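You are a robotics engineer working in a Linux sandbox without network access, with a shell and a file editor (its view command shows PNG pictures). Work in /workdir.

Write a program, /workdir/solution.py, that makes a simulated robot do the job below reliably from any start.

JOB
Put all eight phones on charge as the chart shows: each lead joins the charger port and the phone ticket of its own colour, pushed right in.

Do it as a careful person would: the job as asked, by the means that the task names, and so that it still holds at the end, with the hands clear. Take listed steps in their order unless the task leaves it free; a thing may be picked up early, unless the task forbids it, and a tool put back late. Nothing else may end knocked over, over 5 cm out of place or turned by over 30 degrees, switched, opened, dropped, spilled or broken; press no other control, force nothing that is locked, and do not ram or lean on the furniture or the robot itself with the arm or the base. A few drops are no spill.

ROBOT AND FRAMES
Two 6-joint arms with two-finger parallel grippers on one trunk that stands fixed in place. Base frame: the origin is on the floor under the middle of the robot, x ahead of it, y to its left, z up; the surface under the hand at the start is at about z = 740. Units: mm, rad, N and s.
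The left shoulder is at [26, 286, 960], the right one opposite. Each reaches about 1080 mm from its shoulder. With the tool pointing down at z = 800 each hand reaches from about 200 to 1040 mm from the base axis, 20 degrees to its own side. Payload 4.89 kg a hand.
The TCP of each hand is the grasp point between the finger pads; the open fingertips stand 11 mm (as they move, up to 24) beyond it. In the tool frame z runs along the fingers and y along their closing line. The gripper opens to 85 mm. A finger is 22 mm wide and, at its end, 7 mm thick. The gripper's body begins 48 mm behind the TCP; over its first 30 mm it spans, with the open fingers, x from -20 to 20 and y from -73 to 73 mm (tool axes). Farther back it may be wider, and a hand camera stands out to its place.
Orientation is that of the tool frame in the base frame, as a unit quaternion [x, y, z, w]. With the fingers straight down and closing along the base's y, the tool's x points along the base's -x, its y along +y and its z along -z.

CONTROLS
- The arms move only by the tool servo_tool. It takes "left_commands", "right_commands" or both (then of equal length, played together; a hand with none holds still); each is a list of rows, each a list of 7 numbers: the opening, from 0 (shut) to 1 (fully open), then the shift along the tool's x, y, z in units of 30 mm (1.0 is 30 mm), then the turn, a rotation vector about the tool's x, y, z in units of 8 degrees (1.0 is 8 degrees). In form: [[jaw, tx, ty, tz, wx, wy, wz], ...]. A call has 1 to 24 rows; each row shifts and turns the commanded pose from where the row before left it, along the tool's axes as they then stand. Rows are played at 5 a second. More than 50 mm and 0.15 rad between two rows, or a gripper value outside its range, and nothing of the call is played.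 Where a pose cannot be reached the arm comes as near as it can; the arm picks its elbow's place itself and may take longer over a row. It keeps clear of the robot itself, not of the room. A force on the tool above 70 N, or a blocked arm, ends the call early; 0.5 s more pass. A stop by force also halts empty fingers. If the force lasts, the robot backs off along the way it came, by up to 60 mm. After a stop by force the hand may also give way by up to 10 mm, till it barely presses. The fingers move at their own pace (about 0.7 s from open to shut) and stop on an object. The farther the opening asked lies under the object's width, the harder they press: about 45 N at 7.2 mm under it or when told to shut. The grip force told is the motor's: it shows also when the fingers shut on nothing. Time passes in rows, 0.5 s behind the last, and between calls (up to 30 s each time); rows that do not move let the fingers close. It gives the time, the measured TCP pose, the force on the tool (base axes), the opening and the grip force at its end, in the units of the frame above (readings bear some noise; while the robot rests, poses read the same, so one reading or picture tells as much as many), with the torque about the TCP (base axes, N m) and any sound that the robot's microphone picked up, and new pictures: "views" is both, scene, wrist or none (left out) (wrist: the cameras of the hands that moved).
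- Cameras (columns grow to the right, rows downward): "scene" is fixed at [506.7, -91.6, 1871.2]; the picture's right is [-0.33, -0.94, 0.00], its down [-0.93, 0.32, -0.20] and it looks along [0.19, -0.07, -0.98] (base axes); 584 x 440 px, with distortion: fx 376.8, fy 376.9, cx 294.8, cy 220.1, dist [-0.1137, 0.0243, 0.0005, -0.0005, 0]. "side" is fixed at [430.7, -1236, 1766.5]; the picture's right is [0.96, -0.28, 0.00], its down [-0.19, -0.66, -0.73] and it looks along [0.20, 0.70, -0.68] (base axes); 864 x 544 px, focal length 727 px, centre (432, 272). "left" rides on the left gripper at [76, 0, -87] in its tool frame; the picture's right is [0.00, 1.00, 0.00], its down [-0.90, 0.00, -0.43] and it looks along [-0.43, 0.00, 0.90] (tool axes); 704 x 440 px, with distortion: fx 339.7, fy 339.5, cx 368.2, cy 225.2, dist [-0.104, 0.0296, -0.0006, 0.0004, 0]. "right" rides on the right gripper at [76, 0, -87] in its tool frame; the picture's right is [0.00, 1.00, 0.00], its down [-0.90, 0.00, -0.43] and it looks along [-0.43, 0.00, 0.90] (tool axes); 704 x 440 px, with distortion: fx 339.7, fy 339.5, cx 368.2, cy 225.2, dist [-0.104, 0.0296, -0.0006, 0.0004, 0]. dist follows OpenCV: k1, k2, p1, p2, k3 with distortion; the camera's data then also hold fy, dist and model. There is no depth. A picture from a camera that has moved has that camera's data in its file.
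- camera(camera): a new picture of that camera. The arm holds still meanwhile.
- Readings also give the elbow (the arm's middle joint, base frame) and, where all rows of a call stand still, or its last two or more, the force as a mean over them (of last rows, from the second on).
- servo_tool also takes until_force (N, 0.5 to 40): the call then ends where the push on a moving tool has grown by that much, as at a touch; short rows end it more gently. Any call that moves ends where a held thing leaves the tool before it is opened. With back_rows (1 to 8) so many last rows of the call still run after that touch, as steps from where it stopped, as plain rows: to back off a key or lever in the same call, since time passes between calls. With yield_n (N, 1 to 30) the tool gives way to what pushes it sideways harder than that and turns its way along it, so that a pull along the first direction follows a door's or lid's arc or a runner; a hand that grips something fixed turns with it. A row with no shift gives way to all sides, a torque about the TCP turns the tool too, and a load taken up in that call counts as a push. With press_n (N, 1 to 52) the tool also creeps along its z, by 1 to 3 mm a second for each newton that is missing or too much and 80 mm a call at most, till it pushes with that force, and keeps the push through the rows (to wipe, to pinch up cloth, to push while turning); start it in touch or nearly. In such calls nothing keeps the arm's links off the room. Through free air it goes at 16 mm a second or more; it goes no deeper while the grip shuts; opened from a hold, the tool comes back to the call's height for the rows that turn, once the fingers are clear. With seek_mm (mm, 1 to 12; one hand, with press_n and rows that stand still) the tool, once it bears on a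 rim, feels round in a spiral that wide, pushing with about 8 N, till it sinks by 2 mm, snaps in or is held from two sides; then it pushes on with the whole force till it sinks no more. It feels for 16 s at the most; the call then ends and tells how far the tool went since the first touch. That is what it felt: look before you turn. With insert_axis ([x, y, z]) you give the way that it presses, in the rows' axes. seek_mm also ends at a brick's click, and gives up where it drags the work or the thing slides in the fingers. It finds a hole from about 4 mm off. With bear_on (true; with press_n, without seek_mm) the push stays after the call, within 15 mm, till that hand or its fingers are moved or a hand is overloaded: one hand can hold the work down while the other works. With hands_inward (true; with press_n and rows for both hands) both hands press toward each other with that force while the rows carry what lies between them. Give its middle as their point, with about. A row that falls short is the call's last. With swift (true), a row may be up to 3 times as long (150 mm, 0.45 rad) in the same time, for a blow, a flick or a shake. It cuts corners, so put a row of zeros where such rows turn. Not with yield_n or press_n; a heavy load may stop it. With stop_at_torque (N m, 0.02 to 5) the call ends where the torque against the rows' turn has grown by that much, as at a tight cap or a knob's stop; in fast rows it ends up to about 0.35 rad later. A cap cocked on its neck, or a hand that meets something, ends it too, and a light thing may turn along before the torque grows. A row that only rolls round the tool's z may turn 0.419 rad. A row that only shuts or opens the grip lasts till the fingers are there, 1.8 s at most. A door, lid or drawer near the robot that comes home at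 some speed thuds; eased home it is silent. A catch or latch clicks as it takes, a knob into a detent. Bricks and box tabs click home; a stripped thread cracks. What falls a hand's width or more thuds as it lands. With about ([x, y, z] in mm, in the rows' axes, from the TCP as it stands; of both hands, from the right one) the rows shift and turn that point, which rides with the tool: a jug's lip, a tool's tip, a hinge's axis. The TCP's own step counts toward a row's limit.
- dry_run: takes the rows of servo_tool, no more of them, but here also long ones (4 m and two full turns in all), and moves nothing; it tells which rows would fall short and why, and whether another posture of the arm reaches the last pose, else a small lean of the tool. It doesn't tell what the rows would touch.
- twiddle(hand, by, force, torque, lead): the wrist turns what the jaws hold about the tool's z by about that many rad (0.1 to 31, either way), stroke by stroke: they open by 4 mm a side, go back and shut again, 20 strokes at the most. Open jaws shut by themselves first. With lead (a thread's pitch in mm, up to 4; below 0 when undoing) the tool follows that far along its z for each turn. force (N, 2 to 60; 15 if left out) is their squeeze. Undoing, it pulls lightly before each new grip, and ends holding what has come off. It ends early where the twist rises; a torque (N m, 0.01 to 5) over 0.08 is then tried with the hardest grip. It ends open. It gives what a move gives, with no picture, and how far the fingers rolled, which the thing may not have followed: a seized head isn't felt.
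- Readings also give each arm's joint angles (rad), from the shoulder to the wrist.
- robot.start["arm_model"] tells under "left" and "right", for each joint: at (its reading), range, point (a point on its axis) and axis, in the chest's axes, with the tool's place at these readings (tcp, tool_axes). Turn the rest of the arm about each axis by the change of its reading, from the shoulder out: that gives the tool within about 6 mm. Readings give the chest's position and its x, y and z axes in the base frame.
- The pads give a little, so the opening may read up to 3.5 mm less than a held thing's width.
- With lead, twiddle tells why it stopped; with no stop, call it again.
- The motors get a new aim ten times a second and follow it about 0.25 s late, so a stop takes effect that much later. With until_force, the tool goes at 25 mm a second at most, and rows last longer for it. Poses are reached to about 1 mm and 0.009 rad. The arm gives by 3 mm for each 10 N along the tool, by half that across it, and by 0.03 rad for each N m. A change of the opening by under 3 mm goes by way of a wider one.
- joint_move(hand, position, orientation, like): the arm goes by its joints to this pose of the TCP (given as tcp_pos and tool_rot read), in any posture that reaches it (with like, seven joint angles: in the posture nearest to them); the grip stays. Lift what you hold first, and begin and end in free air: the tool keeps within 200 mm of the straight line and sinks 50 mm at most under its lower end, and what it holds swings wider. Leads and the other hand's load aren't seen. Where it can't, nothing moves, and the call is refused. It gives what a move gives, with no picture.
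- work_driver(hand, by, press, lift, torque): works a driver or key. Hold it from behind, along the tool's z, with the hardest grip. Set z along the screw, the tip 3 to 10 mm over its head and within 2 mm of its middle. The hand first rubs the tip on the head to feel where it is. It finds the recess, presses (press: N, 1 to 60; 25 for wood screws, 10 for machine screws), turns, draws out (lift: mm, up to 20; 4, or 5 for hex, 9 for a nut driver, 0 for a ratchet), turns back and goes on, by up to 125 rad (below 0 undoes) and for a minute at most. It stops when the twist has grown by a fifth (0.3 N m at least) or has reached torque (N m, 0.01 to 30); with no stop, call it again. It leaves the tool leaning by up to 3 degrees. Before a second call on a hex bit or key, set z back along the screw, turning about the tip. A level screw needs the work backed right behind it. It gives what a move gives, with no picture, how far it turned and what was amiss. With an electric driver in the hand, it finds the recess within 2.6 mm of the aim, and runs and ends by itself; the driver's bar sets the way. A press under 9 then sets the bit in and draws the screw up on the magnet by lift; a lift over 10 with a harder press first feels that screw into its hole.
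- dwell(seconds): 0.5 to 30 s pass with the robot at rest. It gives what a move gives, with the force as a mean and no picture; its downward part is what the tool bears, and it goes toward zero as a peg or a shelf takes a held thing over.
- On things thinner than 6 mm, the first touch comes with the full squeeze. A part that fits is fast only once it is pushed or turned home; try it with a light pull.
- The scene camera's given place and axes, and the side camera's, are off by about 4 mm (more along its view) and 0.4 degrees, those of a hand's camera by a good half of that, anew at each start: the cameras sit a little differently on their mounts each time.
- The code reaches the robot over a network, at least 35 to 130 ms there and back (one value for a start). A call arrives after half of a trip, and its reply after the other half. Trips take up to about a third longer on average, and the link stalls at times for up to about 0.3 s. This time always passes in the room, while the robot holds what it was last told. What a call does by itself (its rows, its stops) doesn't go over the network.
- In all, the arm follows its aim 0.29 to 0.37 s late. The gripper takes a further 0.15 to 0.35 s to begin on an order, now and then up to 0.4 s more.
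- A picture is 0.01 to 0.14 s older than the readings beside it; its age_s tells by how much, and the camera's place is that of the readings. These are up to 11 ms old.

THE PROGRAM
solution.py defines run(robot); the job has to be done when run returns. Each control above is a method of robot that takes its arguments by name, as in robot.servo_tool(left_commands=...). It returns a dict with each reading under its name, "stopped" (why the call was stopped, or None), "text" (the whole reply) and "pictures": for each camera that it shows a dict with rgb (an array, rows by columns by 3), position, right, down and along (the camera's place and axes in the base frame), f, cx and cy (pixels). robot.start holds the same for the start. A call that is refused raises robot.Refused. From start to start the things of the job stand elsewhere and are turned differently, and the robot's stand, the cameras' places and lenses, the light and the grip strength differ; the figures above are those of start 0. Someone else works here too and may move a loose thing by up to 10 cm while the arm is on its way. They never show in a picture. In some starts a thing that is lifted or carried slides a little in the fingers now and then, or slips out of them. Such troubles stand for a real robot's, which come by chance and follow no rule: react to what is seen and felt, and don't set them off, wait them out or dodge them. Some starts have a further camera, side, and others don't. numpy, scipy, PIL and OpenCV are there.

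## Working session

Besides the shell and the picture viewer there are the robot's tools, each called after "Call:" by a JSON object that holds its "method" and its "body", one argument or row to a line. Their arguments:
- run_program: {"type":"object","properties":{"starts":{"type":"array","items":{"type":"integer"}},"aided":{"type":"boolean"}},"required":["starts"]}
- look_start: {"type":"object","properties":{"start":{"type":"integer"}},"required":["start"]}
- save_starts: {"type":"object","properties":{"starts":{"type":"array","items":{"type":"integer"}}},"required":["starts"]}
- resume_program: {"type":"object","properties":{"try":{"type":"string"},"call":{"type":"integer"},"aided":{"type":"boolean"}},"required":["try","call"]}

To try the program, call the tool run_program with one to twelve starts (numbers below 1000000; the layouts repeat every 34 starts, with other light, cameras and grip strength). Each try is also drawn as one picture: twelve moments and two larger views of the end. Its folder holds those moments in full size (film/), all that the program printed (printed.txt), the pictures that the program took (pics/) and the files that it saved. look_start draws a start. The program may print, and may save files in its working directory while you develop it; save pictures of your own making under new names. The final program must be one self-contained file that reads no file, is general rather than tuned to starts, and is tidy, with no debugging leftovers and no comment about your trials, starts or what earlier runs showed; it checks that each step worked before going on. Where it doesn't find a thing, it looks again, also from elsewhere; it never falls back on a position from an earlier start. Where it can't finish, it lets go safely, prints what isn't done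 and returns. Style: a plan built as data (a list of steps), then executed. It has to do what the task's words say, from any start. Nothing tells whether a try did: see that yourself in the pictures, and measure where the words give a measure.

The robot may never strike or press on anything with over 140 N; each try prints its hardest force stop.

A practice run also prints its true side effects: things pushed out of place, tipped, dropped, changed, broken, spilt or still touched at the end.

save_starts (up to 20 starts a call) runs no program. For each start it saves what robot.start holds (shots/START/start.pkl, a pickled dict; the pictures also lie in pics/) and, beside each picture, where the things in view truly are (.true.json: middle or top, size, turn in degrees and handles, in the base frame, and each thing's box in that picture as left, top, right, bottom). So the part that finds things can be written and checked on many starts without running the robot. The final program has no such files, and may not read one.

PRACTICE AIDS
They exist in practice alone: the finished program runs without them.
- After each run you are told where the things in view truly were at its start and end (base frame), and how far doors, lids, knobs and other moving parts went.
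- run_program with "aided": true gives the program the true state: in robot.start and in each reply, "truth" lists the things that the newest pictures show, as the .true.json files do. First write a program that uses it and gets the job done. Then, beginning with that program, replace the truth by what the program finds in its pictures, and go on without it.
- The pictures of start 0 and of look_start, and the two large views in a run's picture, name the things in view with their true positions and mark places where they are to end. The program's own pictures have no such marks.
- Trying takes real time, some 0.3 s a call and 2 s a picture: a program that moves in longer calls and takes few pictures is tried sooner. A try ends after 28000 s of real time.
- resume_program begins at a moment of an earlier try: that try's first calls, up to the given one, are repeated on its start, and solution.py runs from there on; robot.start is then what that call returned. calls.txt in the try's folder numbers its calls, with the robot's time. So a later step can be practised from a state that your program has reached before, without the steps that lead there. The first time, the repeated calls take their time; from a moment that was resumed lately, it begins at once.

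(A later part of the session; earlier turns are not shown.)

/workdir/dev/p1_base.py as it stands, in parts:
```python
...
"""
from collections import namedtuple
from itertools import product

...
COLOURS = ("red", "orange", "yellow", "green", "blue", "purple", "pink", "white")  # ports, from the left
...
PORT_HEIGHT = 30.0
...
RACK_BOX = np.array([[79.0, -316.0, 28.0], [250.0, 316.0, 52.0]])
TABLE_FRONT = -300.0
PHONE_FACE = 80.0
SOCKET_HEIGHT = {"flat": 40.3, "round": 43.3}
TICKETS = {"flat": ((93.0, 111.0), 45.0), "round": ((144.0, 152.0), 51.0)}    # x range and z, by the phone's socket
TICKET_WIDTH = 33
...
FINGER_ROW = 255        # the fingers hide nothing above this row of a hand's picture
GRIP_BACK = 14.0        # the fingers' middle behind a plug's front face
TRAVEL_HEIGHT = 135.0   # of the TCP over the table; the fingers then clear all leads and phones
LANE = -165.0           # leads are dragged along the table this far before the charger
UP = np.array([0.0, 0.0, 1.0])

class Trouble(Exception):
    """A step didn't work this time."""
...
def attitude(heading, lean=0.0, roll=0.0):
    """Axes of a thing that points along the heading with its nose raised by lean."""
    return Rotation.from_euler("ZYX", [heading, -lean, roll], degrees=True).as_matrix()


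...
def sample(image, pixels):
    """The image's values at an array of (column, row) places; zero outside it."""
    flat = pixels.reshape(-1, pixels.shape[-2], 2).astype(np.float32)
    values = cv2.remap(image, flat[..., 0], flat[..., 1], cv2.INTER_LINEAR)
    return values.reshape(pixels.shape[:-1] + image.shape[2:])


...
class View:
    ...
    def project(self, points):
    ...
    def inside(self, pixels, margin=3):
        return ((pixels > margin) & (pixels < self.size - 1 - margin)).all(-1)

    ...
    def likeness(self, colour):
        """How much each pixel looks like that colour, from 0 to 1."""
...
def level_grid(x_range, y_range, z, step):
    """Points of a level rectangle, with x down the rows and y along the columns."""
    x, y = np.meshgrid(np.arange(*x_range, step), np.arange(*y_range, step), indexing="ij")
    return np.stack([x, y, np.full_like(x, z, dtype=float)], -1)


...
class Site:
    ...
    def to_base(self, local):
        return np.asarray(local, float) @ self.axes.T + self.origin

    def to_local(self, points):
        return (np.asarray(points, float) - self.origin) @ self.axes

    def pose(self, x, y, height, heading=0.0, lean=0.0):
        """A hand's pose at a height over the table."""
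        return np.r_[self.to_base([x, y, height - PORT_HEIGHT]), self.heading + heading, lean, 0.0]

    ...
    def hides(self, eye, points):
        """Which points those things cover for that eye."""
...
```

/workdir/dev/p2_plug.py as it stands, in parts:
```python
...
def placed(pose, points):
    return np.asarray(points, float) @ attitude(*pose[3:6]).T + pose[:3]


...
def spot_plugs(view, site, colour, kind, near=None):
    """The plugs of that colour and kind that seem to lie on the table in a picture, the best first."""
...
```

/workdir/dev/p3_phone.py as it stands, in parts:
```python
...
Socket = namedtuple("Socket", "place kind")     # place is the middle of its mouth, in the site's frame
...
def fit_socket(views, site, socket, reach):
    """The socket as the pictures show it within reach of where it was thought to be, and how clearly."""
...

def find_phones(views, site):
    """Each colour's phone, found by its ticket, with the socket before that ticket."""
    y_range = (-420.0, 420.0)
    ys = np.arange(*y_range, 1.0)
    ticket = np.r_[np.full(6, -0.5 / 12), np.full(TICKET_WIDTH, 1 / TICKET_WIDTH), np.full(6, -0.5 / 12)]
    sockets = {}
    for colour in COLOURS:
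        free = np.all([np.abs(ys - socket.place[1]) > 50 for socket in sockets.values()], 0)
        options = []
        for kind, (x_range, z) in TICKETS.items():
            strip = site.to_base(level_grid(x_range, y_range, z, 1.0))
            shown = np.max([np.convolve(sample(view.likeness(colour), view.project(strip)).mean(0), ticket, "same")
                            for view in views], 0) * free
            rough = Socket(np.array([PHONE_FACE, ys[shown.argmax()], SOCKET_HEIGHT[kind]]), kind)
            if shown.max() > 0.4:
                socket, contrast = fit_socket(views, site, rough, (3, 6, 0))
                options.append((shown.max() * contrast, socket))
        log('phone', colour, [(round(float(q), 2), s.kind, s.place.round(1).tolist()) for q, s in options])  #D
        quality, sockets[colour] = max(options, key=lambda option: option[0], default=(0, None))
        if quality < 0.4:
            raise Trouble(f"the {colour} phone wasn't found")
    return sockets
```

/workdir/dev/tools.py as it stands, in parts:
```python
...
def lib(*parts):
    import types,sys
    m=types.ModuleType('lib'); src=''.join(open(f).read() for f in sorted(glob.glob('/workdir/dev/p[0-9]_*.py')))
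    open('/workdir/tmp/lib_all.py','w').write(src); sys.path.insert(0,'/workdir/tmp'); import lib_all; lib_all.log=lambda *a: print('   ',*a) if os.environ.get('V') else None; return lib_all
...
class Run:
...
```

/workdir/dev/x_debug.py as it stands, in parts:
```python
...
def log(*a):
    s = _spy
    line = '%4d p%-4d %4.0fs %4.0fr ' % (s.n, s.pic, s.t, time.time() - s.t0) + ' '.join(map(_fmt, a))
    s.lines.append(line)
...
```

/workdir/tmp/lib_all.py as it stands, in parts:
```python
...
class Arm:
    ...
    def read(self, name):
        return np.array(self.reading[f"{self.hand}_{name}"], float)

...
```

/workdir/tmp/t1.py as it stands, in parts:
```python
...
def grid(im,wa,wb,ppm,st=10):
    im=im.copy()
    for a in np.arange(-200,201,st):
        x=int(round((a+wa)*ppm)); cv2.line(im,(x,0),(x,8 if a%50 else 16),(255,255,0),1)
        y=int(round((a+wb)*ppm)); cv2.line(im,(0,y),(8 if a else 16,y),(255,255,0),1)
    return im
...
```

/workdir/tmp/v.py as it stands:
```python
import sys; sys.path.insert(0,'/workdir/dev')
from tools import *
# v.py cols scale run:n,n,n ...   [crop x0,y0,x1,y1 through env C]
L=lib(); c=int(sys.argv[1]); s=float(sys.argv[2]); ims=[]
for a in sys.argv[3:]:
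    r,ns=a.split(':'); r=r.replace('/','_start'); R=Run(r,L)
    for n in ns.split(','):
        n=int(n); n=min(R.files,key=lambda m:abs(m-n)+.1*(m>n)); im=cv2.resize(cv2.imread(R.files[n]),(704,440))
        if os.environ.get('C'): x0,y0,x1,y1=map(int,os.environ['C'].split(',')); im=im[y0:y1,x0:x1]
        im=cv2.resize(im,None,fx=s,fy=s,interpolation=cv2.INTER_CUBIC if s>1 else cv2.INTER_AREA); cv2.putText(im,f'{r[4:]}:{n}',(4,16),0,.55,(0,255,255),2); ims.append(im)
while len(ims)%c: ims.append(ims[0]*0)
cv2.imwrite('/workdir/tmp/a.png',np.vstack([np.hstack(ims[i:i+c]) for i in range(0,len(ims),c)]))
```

View /workdir/tmp/a.png

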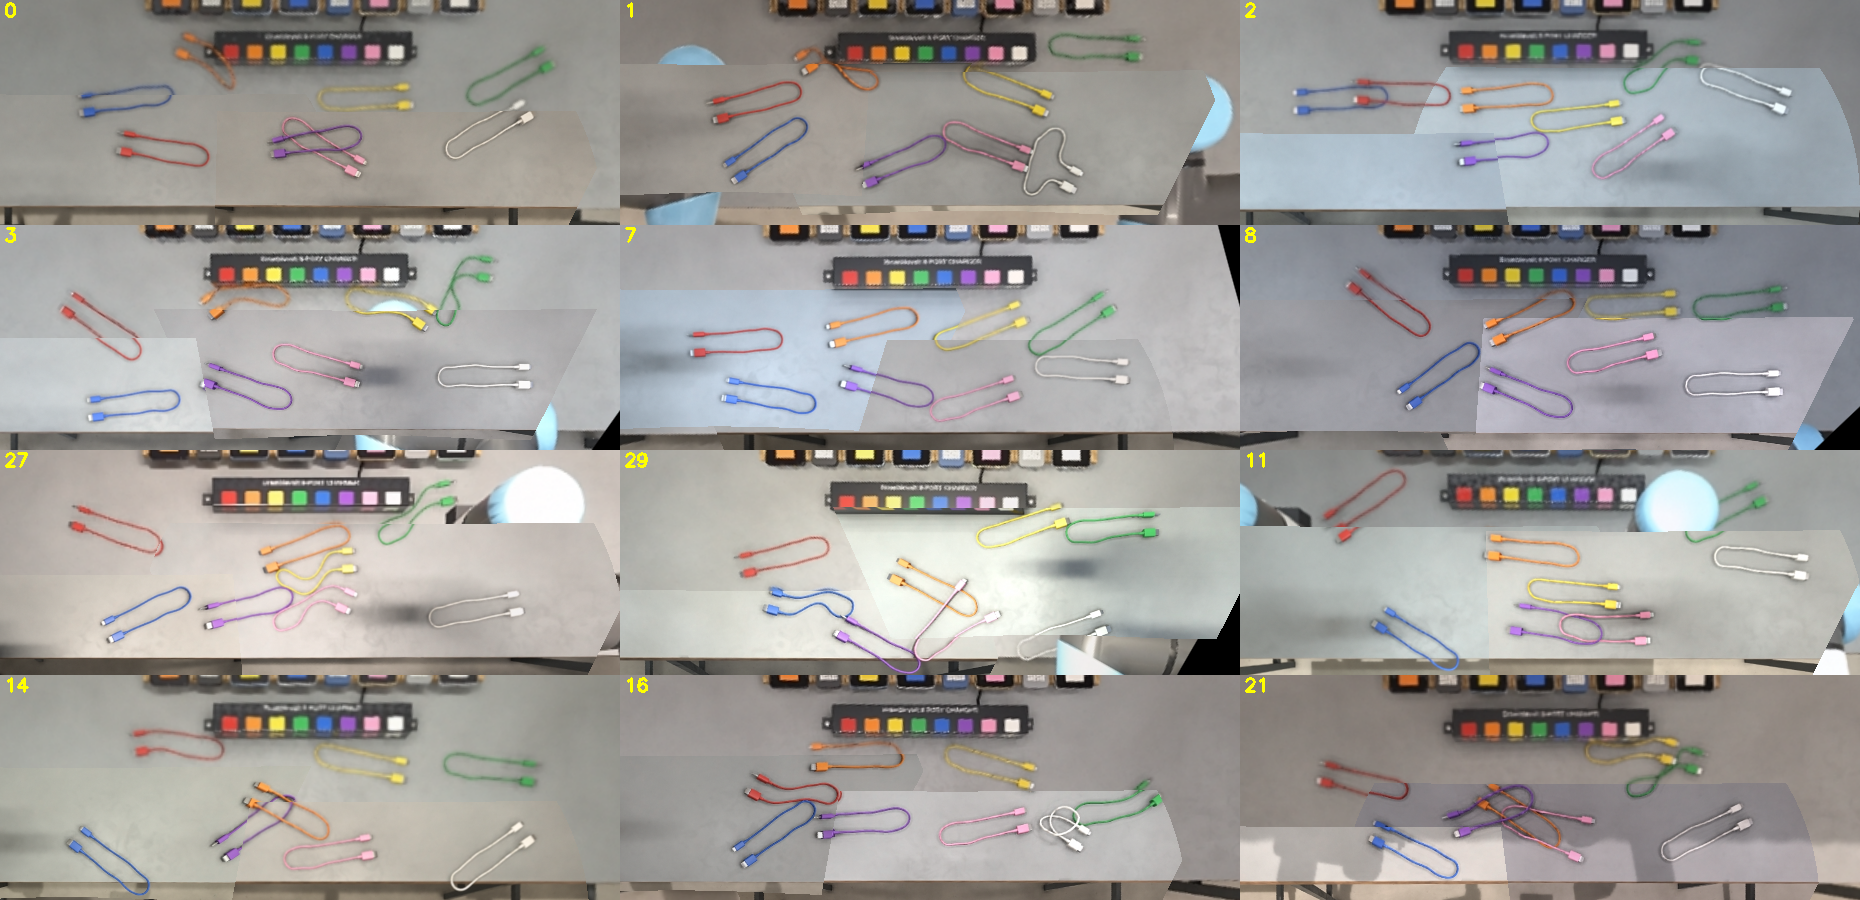

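```bash
cd /workdir && python - <<'E'
import glob,re
for d in sorted(glob.glob('runs/011_*')):
    cur=None; out=[]
    for l in open(d+'/log.txt'):
        w=l.split()
        if len(w)<5: continue
        if w[4]=='==': 
            if cur and (len(out)>2): print(d[9:],cur,' '.join(out))
            cur=w[5]+' '+w[6]; out=[]
        if w[4]=='width': out.append('w'+w[5])
        if w[4]=='push':
            f=re.search(r'\[(.*?)\]',l)[1].split()
            out.append('%.1f(%d)%s'%(float(w[5]),float(f[0]),'S' if 'snap' in l else ''))
E
grep -h "push" runs/011_*/log.txt | grep snap | awk '{print $6}' | sort -n | awk '{a[NR]=$1} END{print a[1],a[int(NR*.1)],a[int(NR/2)],a[int(NR*.9)],a[NR]}'; python tmp/v.py 2 1 011/8:9999,9999; ls runs/011_start8/pics | tail -3
```

```text
start0 red phone w9.20 13.2(-1) 13.5(-2) -0.6(-10)S
start1 white charger w16.00 11.6(-5) 11.2(-5) 9.1(-5) 1.5(-1)S
start2 yellow phone w12.10 3.3(-1) 1.6(-21) 3.0(-1) 1.6(-21) 3.3(0) 1.7(-23) 3.2(0) 2.0(-20) 2.6(0) 1.8(-18) 2.6(-1) 2.0(-16) 3.0(-1) 1.6(-21)
start2 yellow phone w13.60 -5.5(-1) -4.6(0) -4.4(-1) -4.4(-1) -4.0(0) -3.9(0) -3.6(0) -3.7(-1) -3.1(0) -3.8(0) -3.9(0) -3.9(0) -5.0(0) -5.0(0)
start2 white charger w16.20 3.5(0) 1.6(-15) 8.5(-2) 3.7(0) 1.5(-19)S
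start27 white charger w16.10 -0.1(-1) -0.2(-14) 0.1(-12) -0.2(-23) 0.1(-13) -0.5(-22)S
start29 pink charger w16.10 8.6(-3) -0.4(-13)S
start29 blue phone w11.90 5.5(0) -0.8(-10) -3.3(-15) 4.1(0) -0.9(-12) -2.6(-8) -3.7(-10) -1.3(-9) -3.1(-12) -2.3(-6) -3.5(-6) 2.7(-1) -0.9(-14)
start3 white charger w16.00 1.2(-1) 1.1(-20) 4.8(0) 1.3(-14) 4.8(1) 1.1(-17) 1.4(-14) 0.9(-32) 1.2(-2) 1.1(-21) 6.5(-3) 6.6(-2)
start3 white charger w16.30 1.0(-14) -1.4(-24)S
start7 white charger w16.00 6.8(0) 6.8(-3) 6.8(-2) 6.8(-3) 7.0(-1) 6.7(-2) 7.0(-1)
start7 blue phone w13.60 4.7(-2) 5.2(-2) 5.3(-2) 4.5(-2) 5.0(-2) 5.3(-2) 5.2(-2)
start8 white charger w16.00 11.0(-5) 8.8(0) 1.6(0) 1.6(-19) 1.8(0) 1.8(-19) 2.0(-1) 1.9(-18) 8.4(-2) 1.6(0) 1.6(-17)
start8 white charger w16.00 1.7(0) 1.6(-19) 1.9(-2) 1.9(-18) 9.0(0) 1.7(0) 1.6(-19) 1.6(0) 1.6(-18) 8.5(-3) 8.7(-2)
-2.33 -1.29 -0.44 0.41 1.46
486_right.png
489_right.json
489_right.png
```

View /workdir/tmp/a.png

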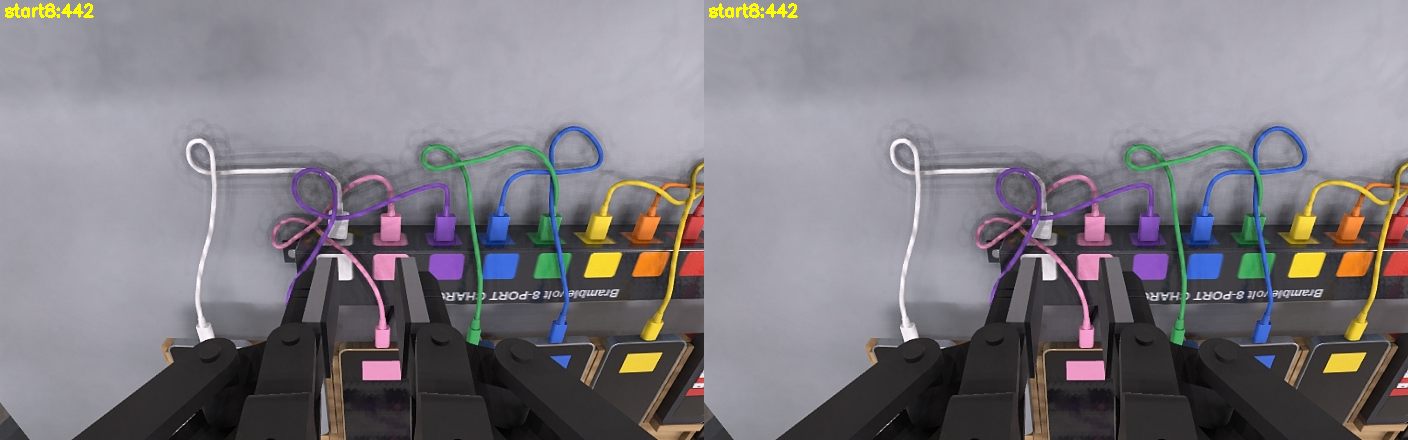

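```bash
cd /workdir && mkdir -p old && cp -r dev old/dev_v2 && python - <<'E'
import re
p='dev/p1_base.py'; s=open(p).read()
s=s.replace("from collections import namedtuple\n","from collections import Counter, namedtuple\n")
s=s.replace("TABLE_FRONT = -300.0","TABLE_FRONT = -283.0")
s=s.replace("""GRIP_BACK = 14.0        # the fingers' middle behind a plug's front face
TRAVEL_HEIGHT = 135.0   # of the TCP over the table; the fingers then clear all leads and phones
LANE = -165.0           # leads are dragged along the table this far before the charger
""","""GRIP_BACK = 17.5        # the fingers' middle behind a plug's front face
TRAVEL_HEIGHT = 135.0   # of the TCP over the table; the fingers then clear all leads and phones

# A lead that is held by one plug.
FLIGHT_HEIGHT = 400.0   # of that plug, for the other to hang clear of everything
TOUCH_HEIGHT = 290.0    # of that plug, for the other to rest on the table
HANG = (-80.0, 14.0)    # the hanging plug is this far ahead, and this far to the side that the lead bends to
CURL = 45.0             # a landed plug turns this far to that side
STRETCH = 243.0         # with its plugs this far apart a lead lies still and flat
""")
open(p,'w').write(s)

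p='dev/p3_phone.py'; s=open(p).read()
s=s[:s.index("def find_phones")]+'''def find_phone(views, site, colour, others):
    """The socket of the phone with a ticket of that colour; others are the sockets of the phones already found."""
    y_range = (-420.0, 420.0)
    ys = np.arange(*y_range, 1.0)
    free = np.all([np.abs(ys - socket.place[1]) > 50 for socket in others], 0)
    ticket = np.r_[np.full(6, -0.5 / 12), np.full(TICKET_WIDTH, 1 / TICKET_WIDTH), np.full(6, -0.5 / 12)]
    options = []
    for kind, (x_range, z) in TICKETS.items():
        strip = site.to_base(level_grid(x_range, y_range, z, 1.0))
        shown = np.max([np.convolve(sample(view.likeness(colour), view.project(strip)).mean(0), ticket, "same")
                        for view in views], 0) * free
        rough = Socket(np.array([PHONE_FACE, ys[shown.argmax()], SOCKET_HEIGHT[kind]]), kind)
        if shown.max() > 0.4:
            socket, contrast = fit_socket(views, site, rough, (3, 6, 0))
            options.append((shown.max() * contrast, socket))
    log('phone', colour, [(round(float(q), 2), s.kind, s.place.round(1).tolist()) for q, s in options])  #D
    quality, socket = max(options, key=lambda option: option[0], default=(0, None))
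    if quality < 0.4:
        raise Trouble(f"the {colour} phone wasn't found")
    return socket
'''
open(p,'w').write(s)

p='dev/p2_plug.py'; s=open(p).read()
s+='''

class TableMap:
    """Where the leads lie, as wide pictures show them. Places and poses are in the site's frame."""

    CELL = 2.0

    def __init__(self, site):
        self.site = site
        self.grid = level_grid((TABLE_FRONT - 20, 90.0), (-700.0, 700.0), 3 - PORT_HEIGHT, self.CELL)
        self.leads = {colour: np.zeros(self.grid.shape[:2], np.float32) for colour in COLOURS}

    def update(self, views):
        """Takes each place that the pictures show from the nearest of them."""
        points, nearest = self.site.to_base(self.grid), np.full(self.grid.shape[:2], 1.6)
        for view in views:
            pixels = view.project(points)
            slant = np.linalg.norm(points - view.place, axis=-1) / (view.place[2] - self.site.table)
            past_hand = pixels[..., 1] < FINGER_ROW + np.maximum(np.abs(pixels[..., 0] - view.centre[0]) - 90, 0)
            shown = view.inside(pixels) & past_hand & (slant < nearest) & ~self.site.hides(view.place, points)
            nearest[shown] = slant[shown]
            for colour, lead in self.leads.items():
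                lead[shown] = sample(view.likeness(colour), pixels)[shown]

    def at(self, image, places):
        """The values of a map at an array of places."""
        return sample(image, (places[..., 1::-1] - self.grid[0, 0, 1::-1]) / self.CELL)

    def clutter(self, colours):
        """A map of how near those leads are: about 1 on a cable, and 0.1 at 40 mm from it."""
        leads = sum((self.leads[colour] for colour in colours), np.zeros(self.grid.shape[:2], np.float32))
        return 12 * cv2.GaussianBlur(leads, (0, 0), 18 / self.CELL)

    def area(self, colour, pose, x_range, y_range):
        """How many square mm of a lead lie within a rectangle at a pose."""
        return self.at(self.leads[colour], placed(pose, level_grid(x_range, y_range, 0.0, self.CELL))).sum() * self.CELL ** 2

    def bend_side(self, colour, plug):
        """1 if the lead comes back on the left of its plug, and -1 if on the right."""
        left, right = (self.area(colour, plug, (-80, 20), y_range) for y_range in ((12, 70), (-70, -12)))
        return 1.0 if left > right else -1.0

    def lies_over(self, upper, lower):
        """Whether one lead breaks the other's line."""
        places = self.grid[self.leads[upper] - self.leads[lower] > 0.6]
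        if not len(places):
            return False
        lines = np.array([np.outer([-11, -7, 7, 11], attitude(heading)[:, 0]) for heading in range(0, 180, 10)])
        return bool(self.at(self.leads[lower], places[:, None] + lines.reshape(-1, 3)).reshape(-1, 4).min(1).max() > 0.45)
'''
open(p,'w').write(s)
E
cat > tmp/e7.py <<'E'
import sys; sys.path.insert(0,'/workdir/dev')
from tools import *
L=lib(); globals().update(vars(L))
BGR=dict(red=(40,40,255),orange=(0,140,255),yellow=(0,255,255),green=(0,200,0),blue=(255,80,0),purple=(200,0,160),pink=(200,160,255),white=(255,255,255))
ims=[]
for a in sys.argv[1:]:
    R=Run(a.replace('/','_start'),L); ns=sorted(R.files)[8:12]; views=[R.view(n) for n in ns]
    M=TableMap(R.site); M.update(views)
    im=np.clip(sum(M.leads[c][...,None]*np.array(BGR[c]) for c in COLOURS),0,255).astype(np.uint8)[::-1,::-1].copy(); cv2.putText(im,a,(4,14),0,.5,(0,255,255),1); ims.append(im)
    sides={}
    for c in COLOURS:
        f=[s for v in views for s in spot_plugs(v,R.site,c,'usb')]
        if f:
            s=max(f,key=lambda s:s.score); p=np.r_[R.site.to_local(s.pose[:3]),s.pose[3]-R.site.heading,0,0]; sides[c]=(int(M.bend_side(c,p)),round(float(s.score),2))
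    print(a,[(u,l) for u in COLOURS for l in COLOURS if u!=l and M.lies_over(u,l)],sides)
while len(ims)%2: ims.append(ims[0]*0)
cv2.imwrite('tmp/a.png',np.vstack([np.hstack(ims[i:i+2]) for i in range(0,len(ims),2)]))
E
python tmp/e7.py 011/0 011/1 011/2 011/3 011/7 011/8 011/27 011/29; grep -h pinched runs/011*/log.txt | awk '{printf "%s ",$6}'
```

```text
011/0 [('purple', 'pink'), ('pink', 'purple')] {'red': (-1, 0.97), 'orange': (-1, 0.96), 'yellow': (1, 0.95), 'green': (1, 0.94), 'blue': (-1, 0.96), 'purple': (-1, 0.96), 'pink': (1, 0.97), 'white': (1, 0.8)}
011/1 [] {'red': (-1, 0.95), 'orange': (1, 0.92), 'yellow': (1, 0.93), 'green': (1, 0.95), 'blue': (-1, 0.96), 'purple': (-1, 0.95), 'pink': (1, 0.9), 'white': (1, 0.8)}
011/2 [('red', 'blue'), ('pink', 'red')] {'red': (-1, 0.97), 'orange': (-1, 0.95), 'yellow': (1, 0.94), 'green': (-1, 0.87), 'blue': (-1, 0.96), 'purple': (-1, 0.94), 'pink': (1, 0.91), 'white': (1, 0.76)}
011/3 [] {'red': (-1, 0.97), 'orange': (-1, 0.96), 'yellow': (1, 0.94), 'green': (-1, 0.95), 'blue': (-1, 0.97), 'purple': (-1, 0.97), 'pink': (1, 0.9), 'white': (1, 0.88)}
011/7 [] {'red': (-1, 0.96), 'orange': (-1, 0.96), 'yellow': (1, 0.94), 'green': (1, 0.94), 'blue': (-1, 0.97), 'purple': (-1, 0.96), 'pink': (1, 0.93), 'white': (1, 0.67)}
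011/8 [] {'red': (1, 0.97), 'orange': (-1, 0.97), 'yellow': (1, 0.97), 'green': (1, 0.96), 'blue': (-1, 0.97), 'purple': (-1, 0.95), 'pink': (1, 0.93), 'white': (1, 0.94)}
011/27 [] {'red': (-1, 0.93), 'orange': (-1, 0.95), 'yellow': (1, 0.92), 'green': (1, 0.91), 'blue': (-1, 0.97), 'purple': (-1, 0.9), 'pink': (-1, 0.65), 'white': (1, 0.74)}
011/29 [('red', 'orange'), ('yellow', 'orange'), ('pink', 'orange')] {'red': (-1, 0.96), 'orange': (-1, 0.95), 'yellow': (1, 0.91), 'green': (1, 0.93), 'blue': (-1, 0.97), 'purple': (-1, 0.97), 'pink': (1, 0.95), 'white': (1, 0.77)}
1.60 1.30 2.90 1.30 1.50 2.80 2.90 2.70 2.30 2.00 2.30 2.30 2.60 2.20 2.40 2.90 2.10 2.40 1.60 3.00 2.70 2.90 2.70 2.50 3.00 1.80 2.10 2.10 2.20 2.80 the the the the the the the 1.40 1.80 2.70 2.10 2.80 3.10 1.80 1.70 2.90 2.90 1.90 2.00 3.00 1.60 0.00 0.00 0.30 12.20 1.70 2.00 2.30 2.20 1.60 1.80 1.90 1.60 1.70 2.80 2.90 2.10 
```

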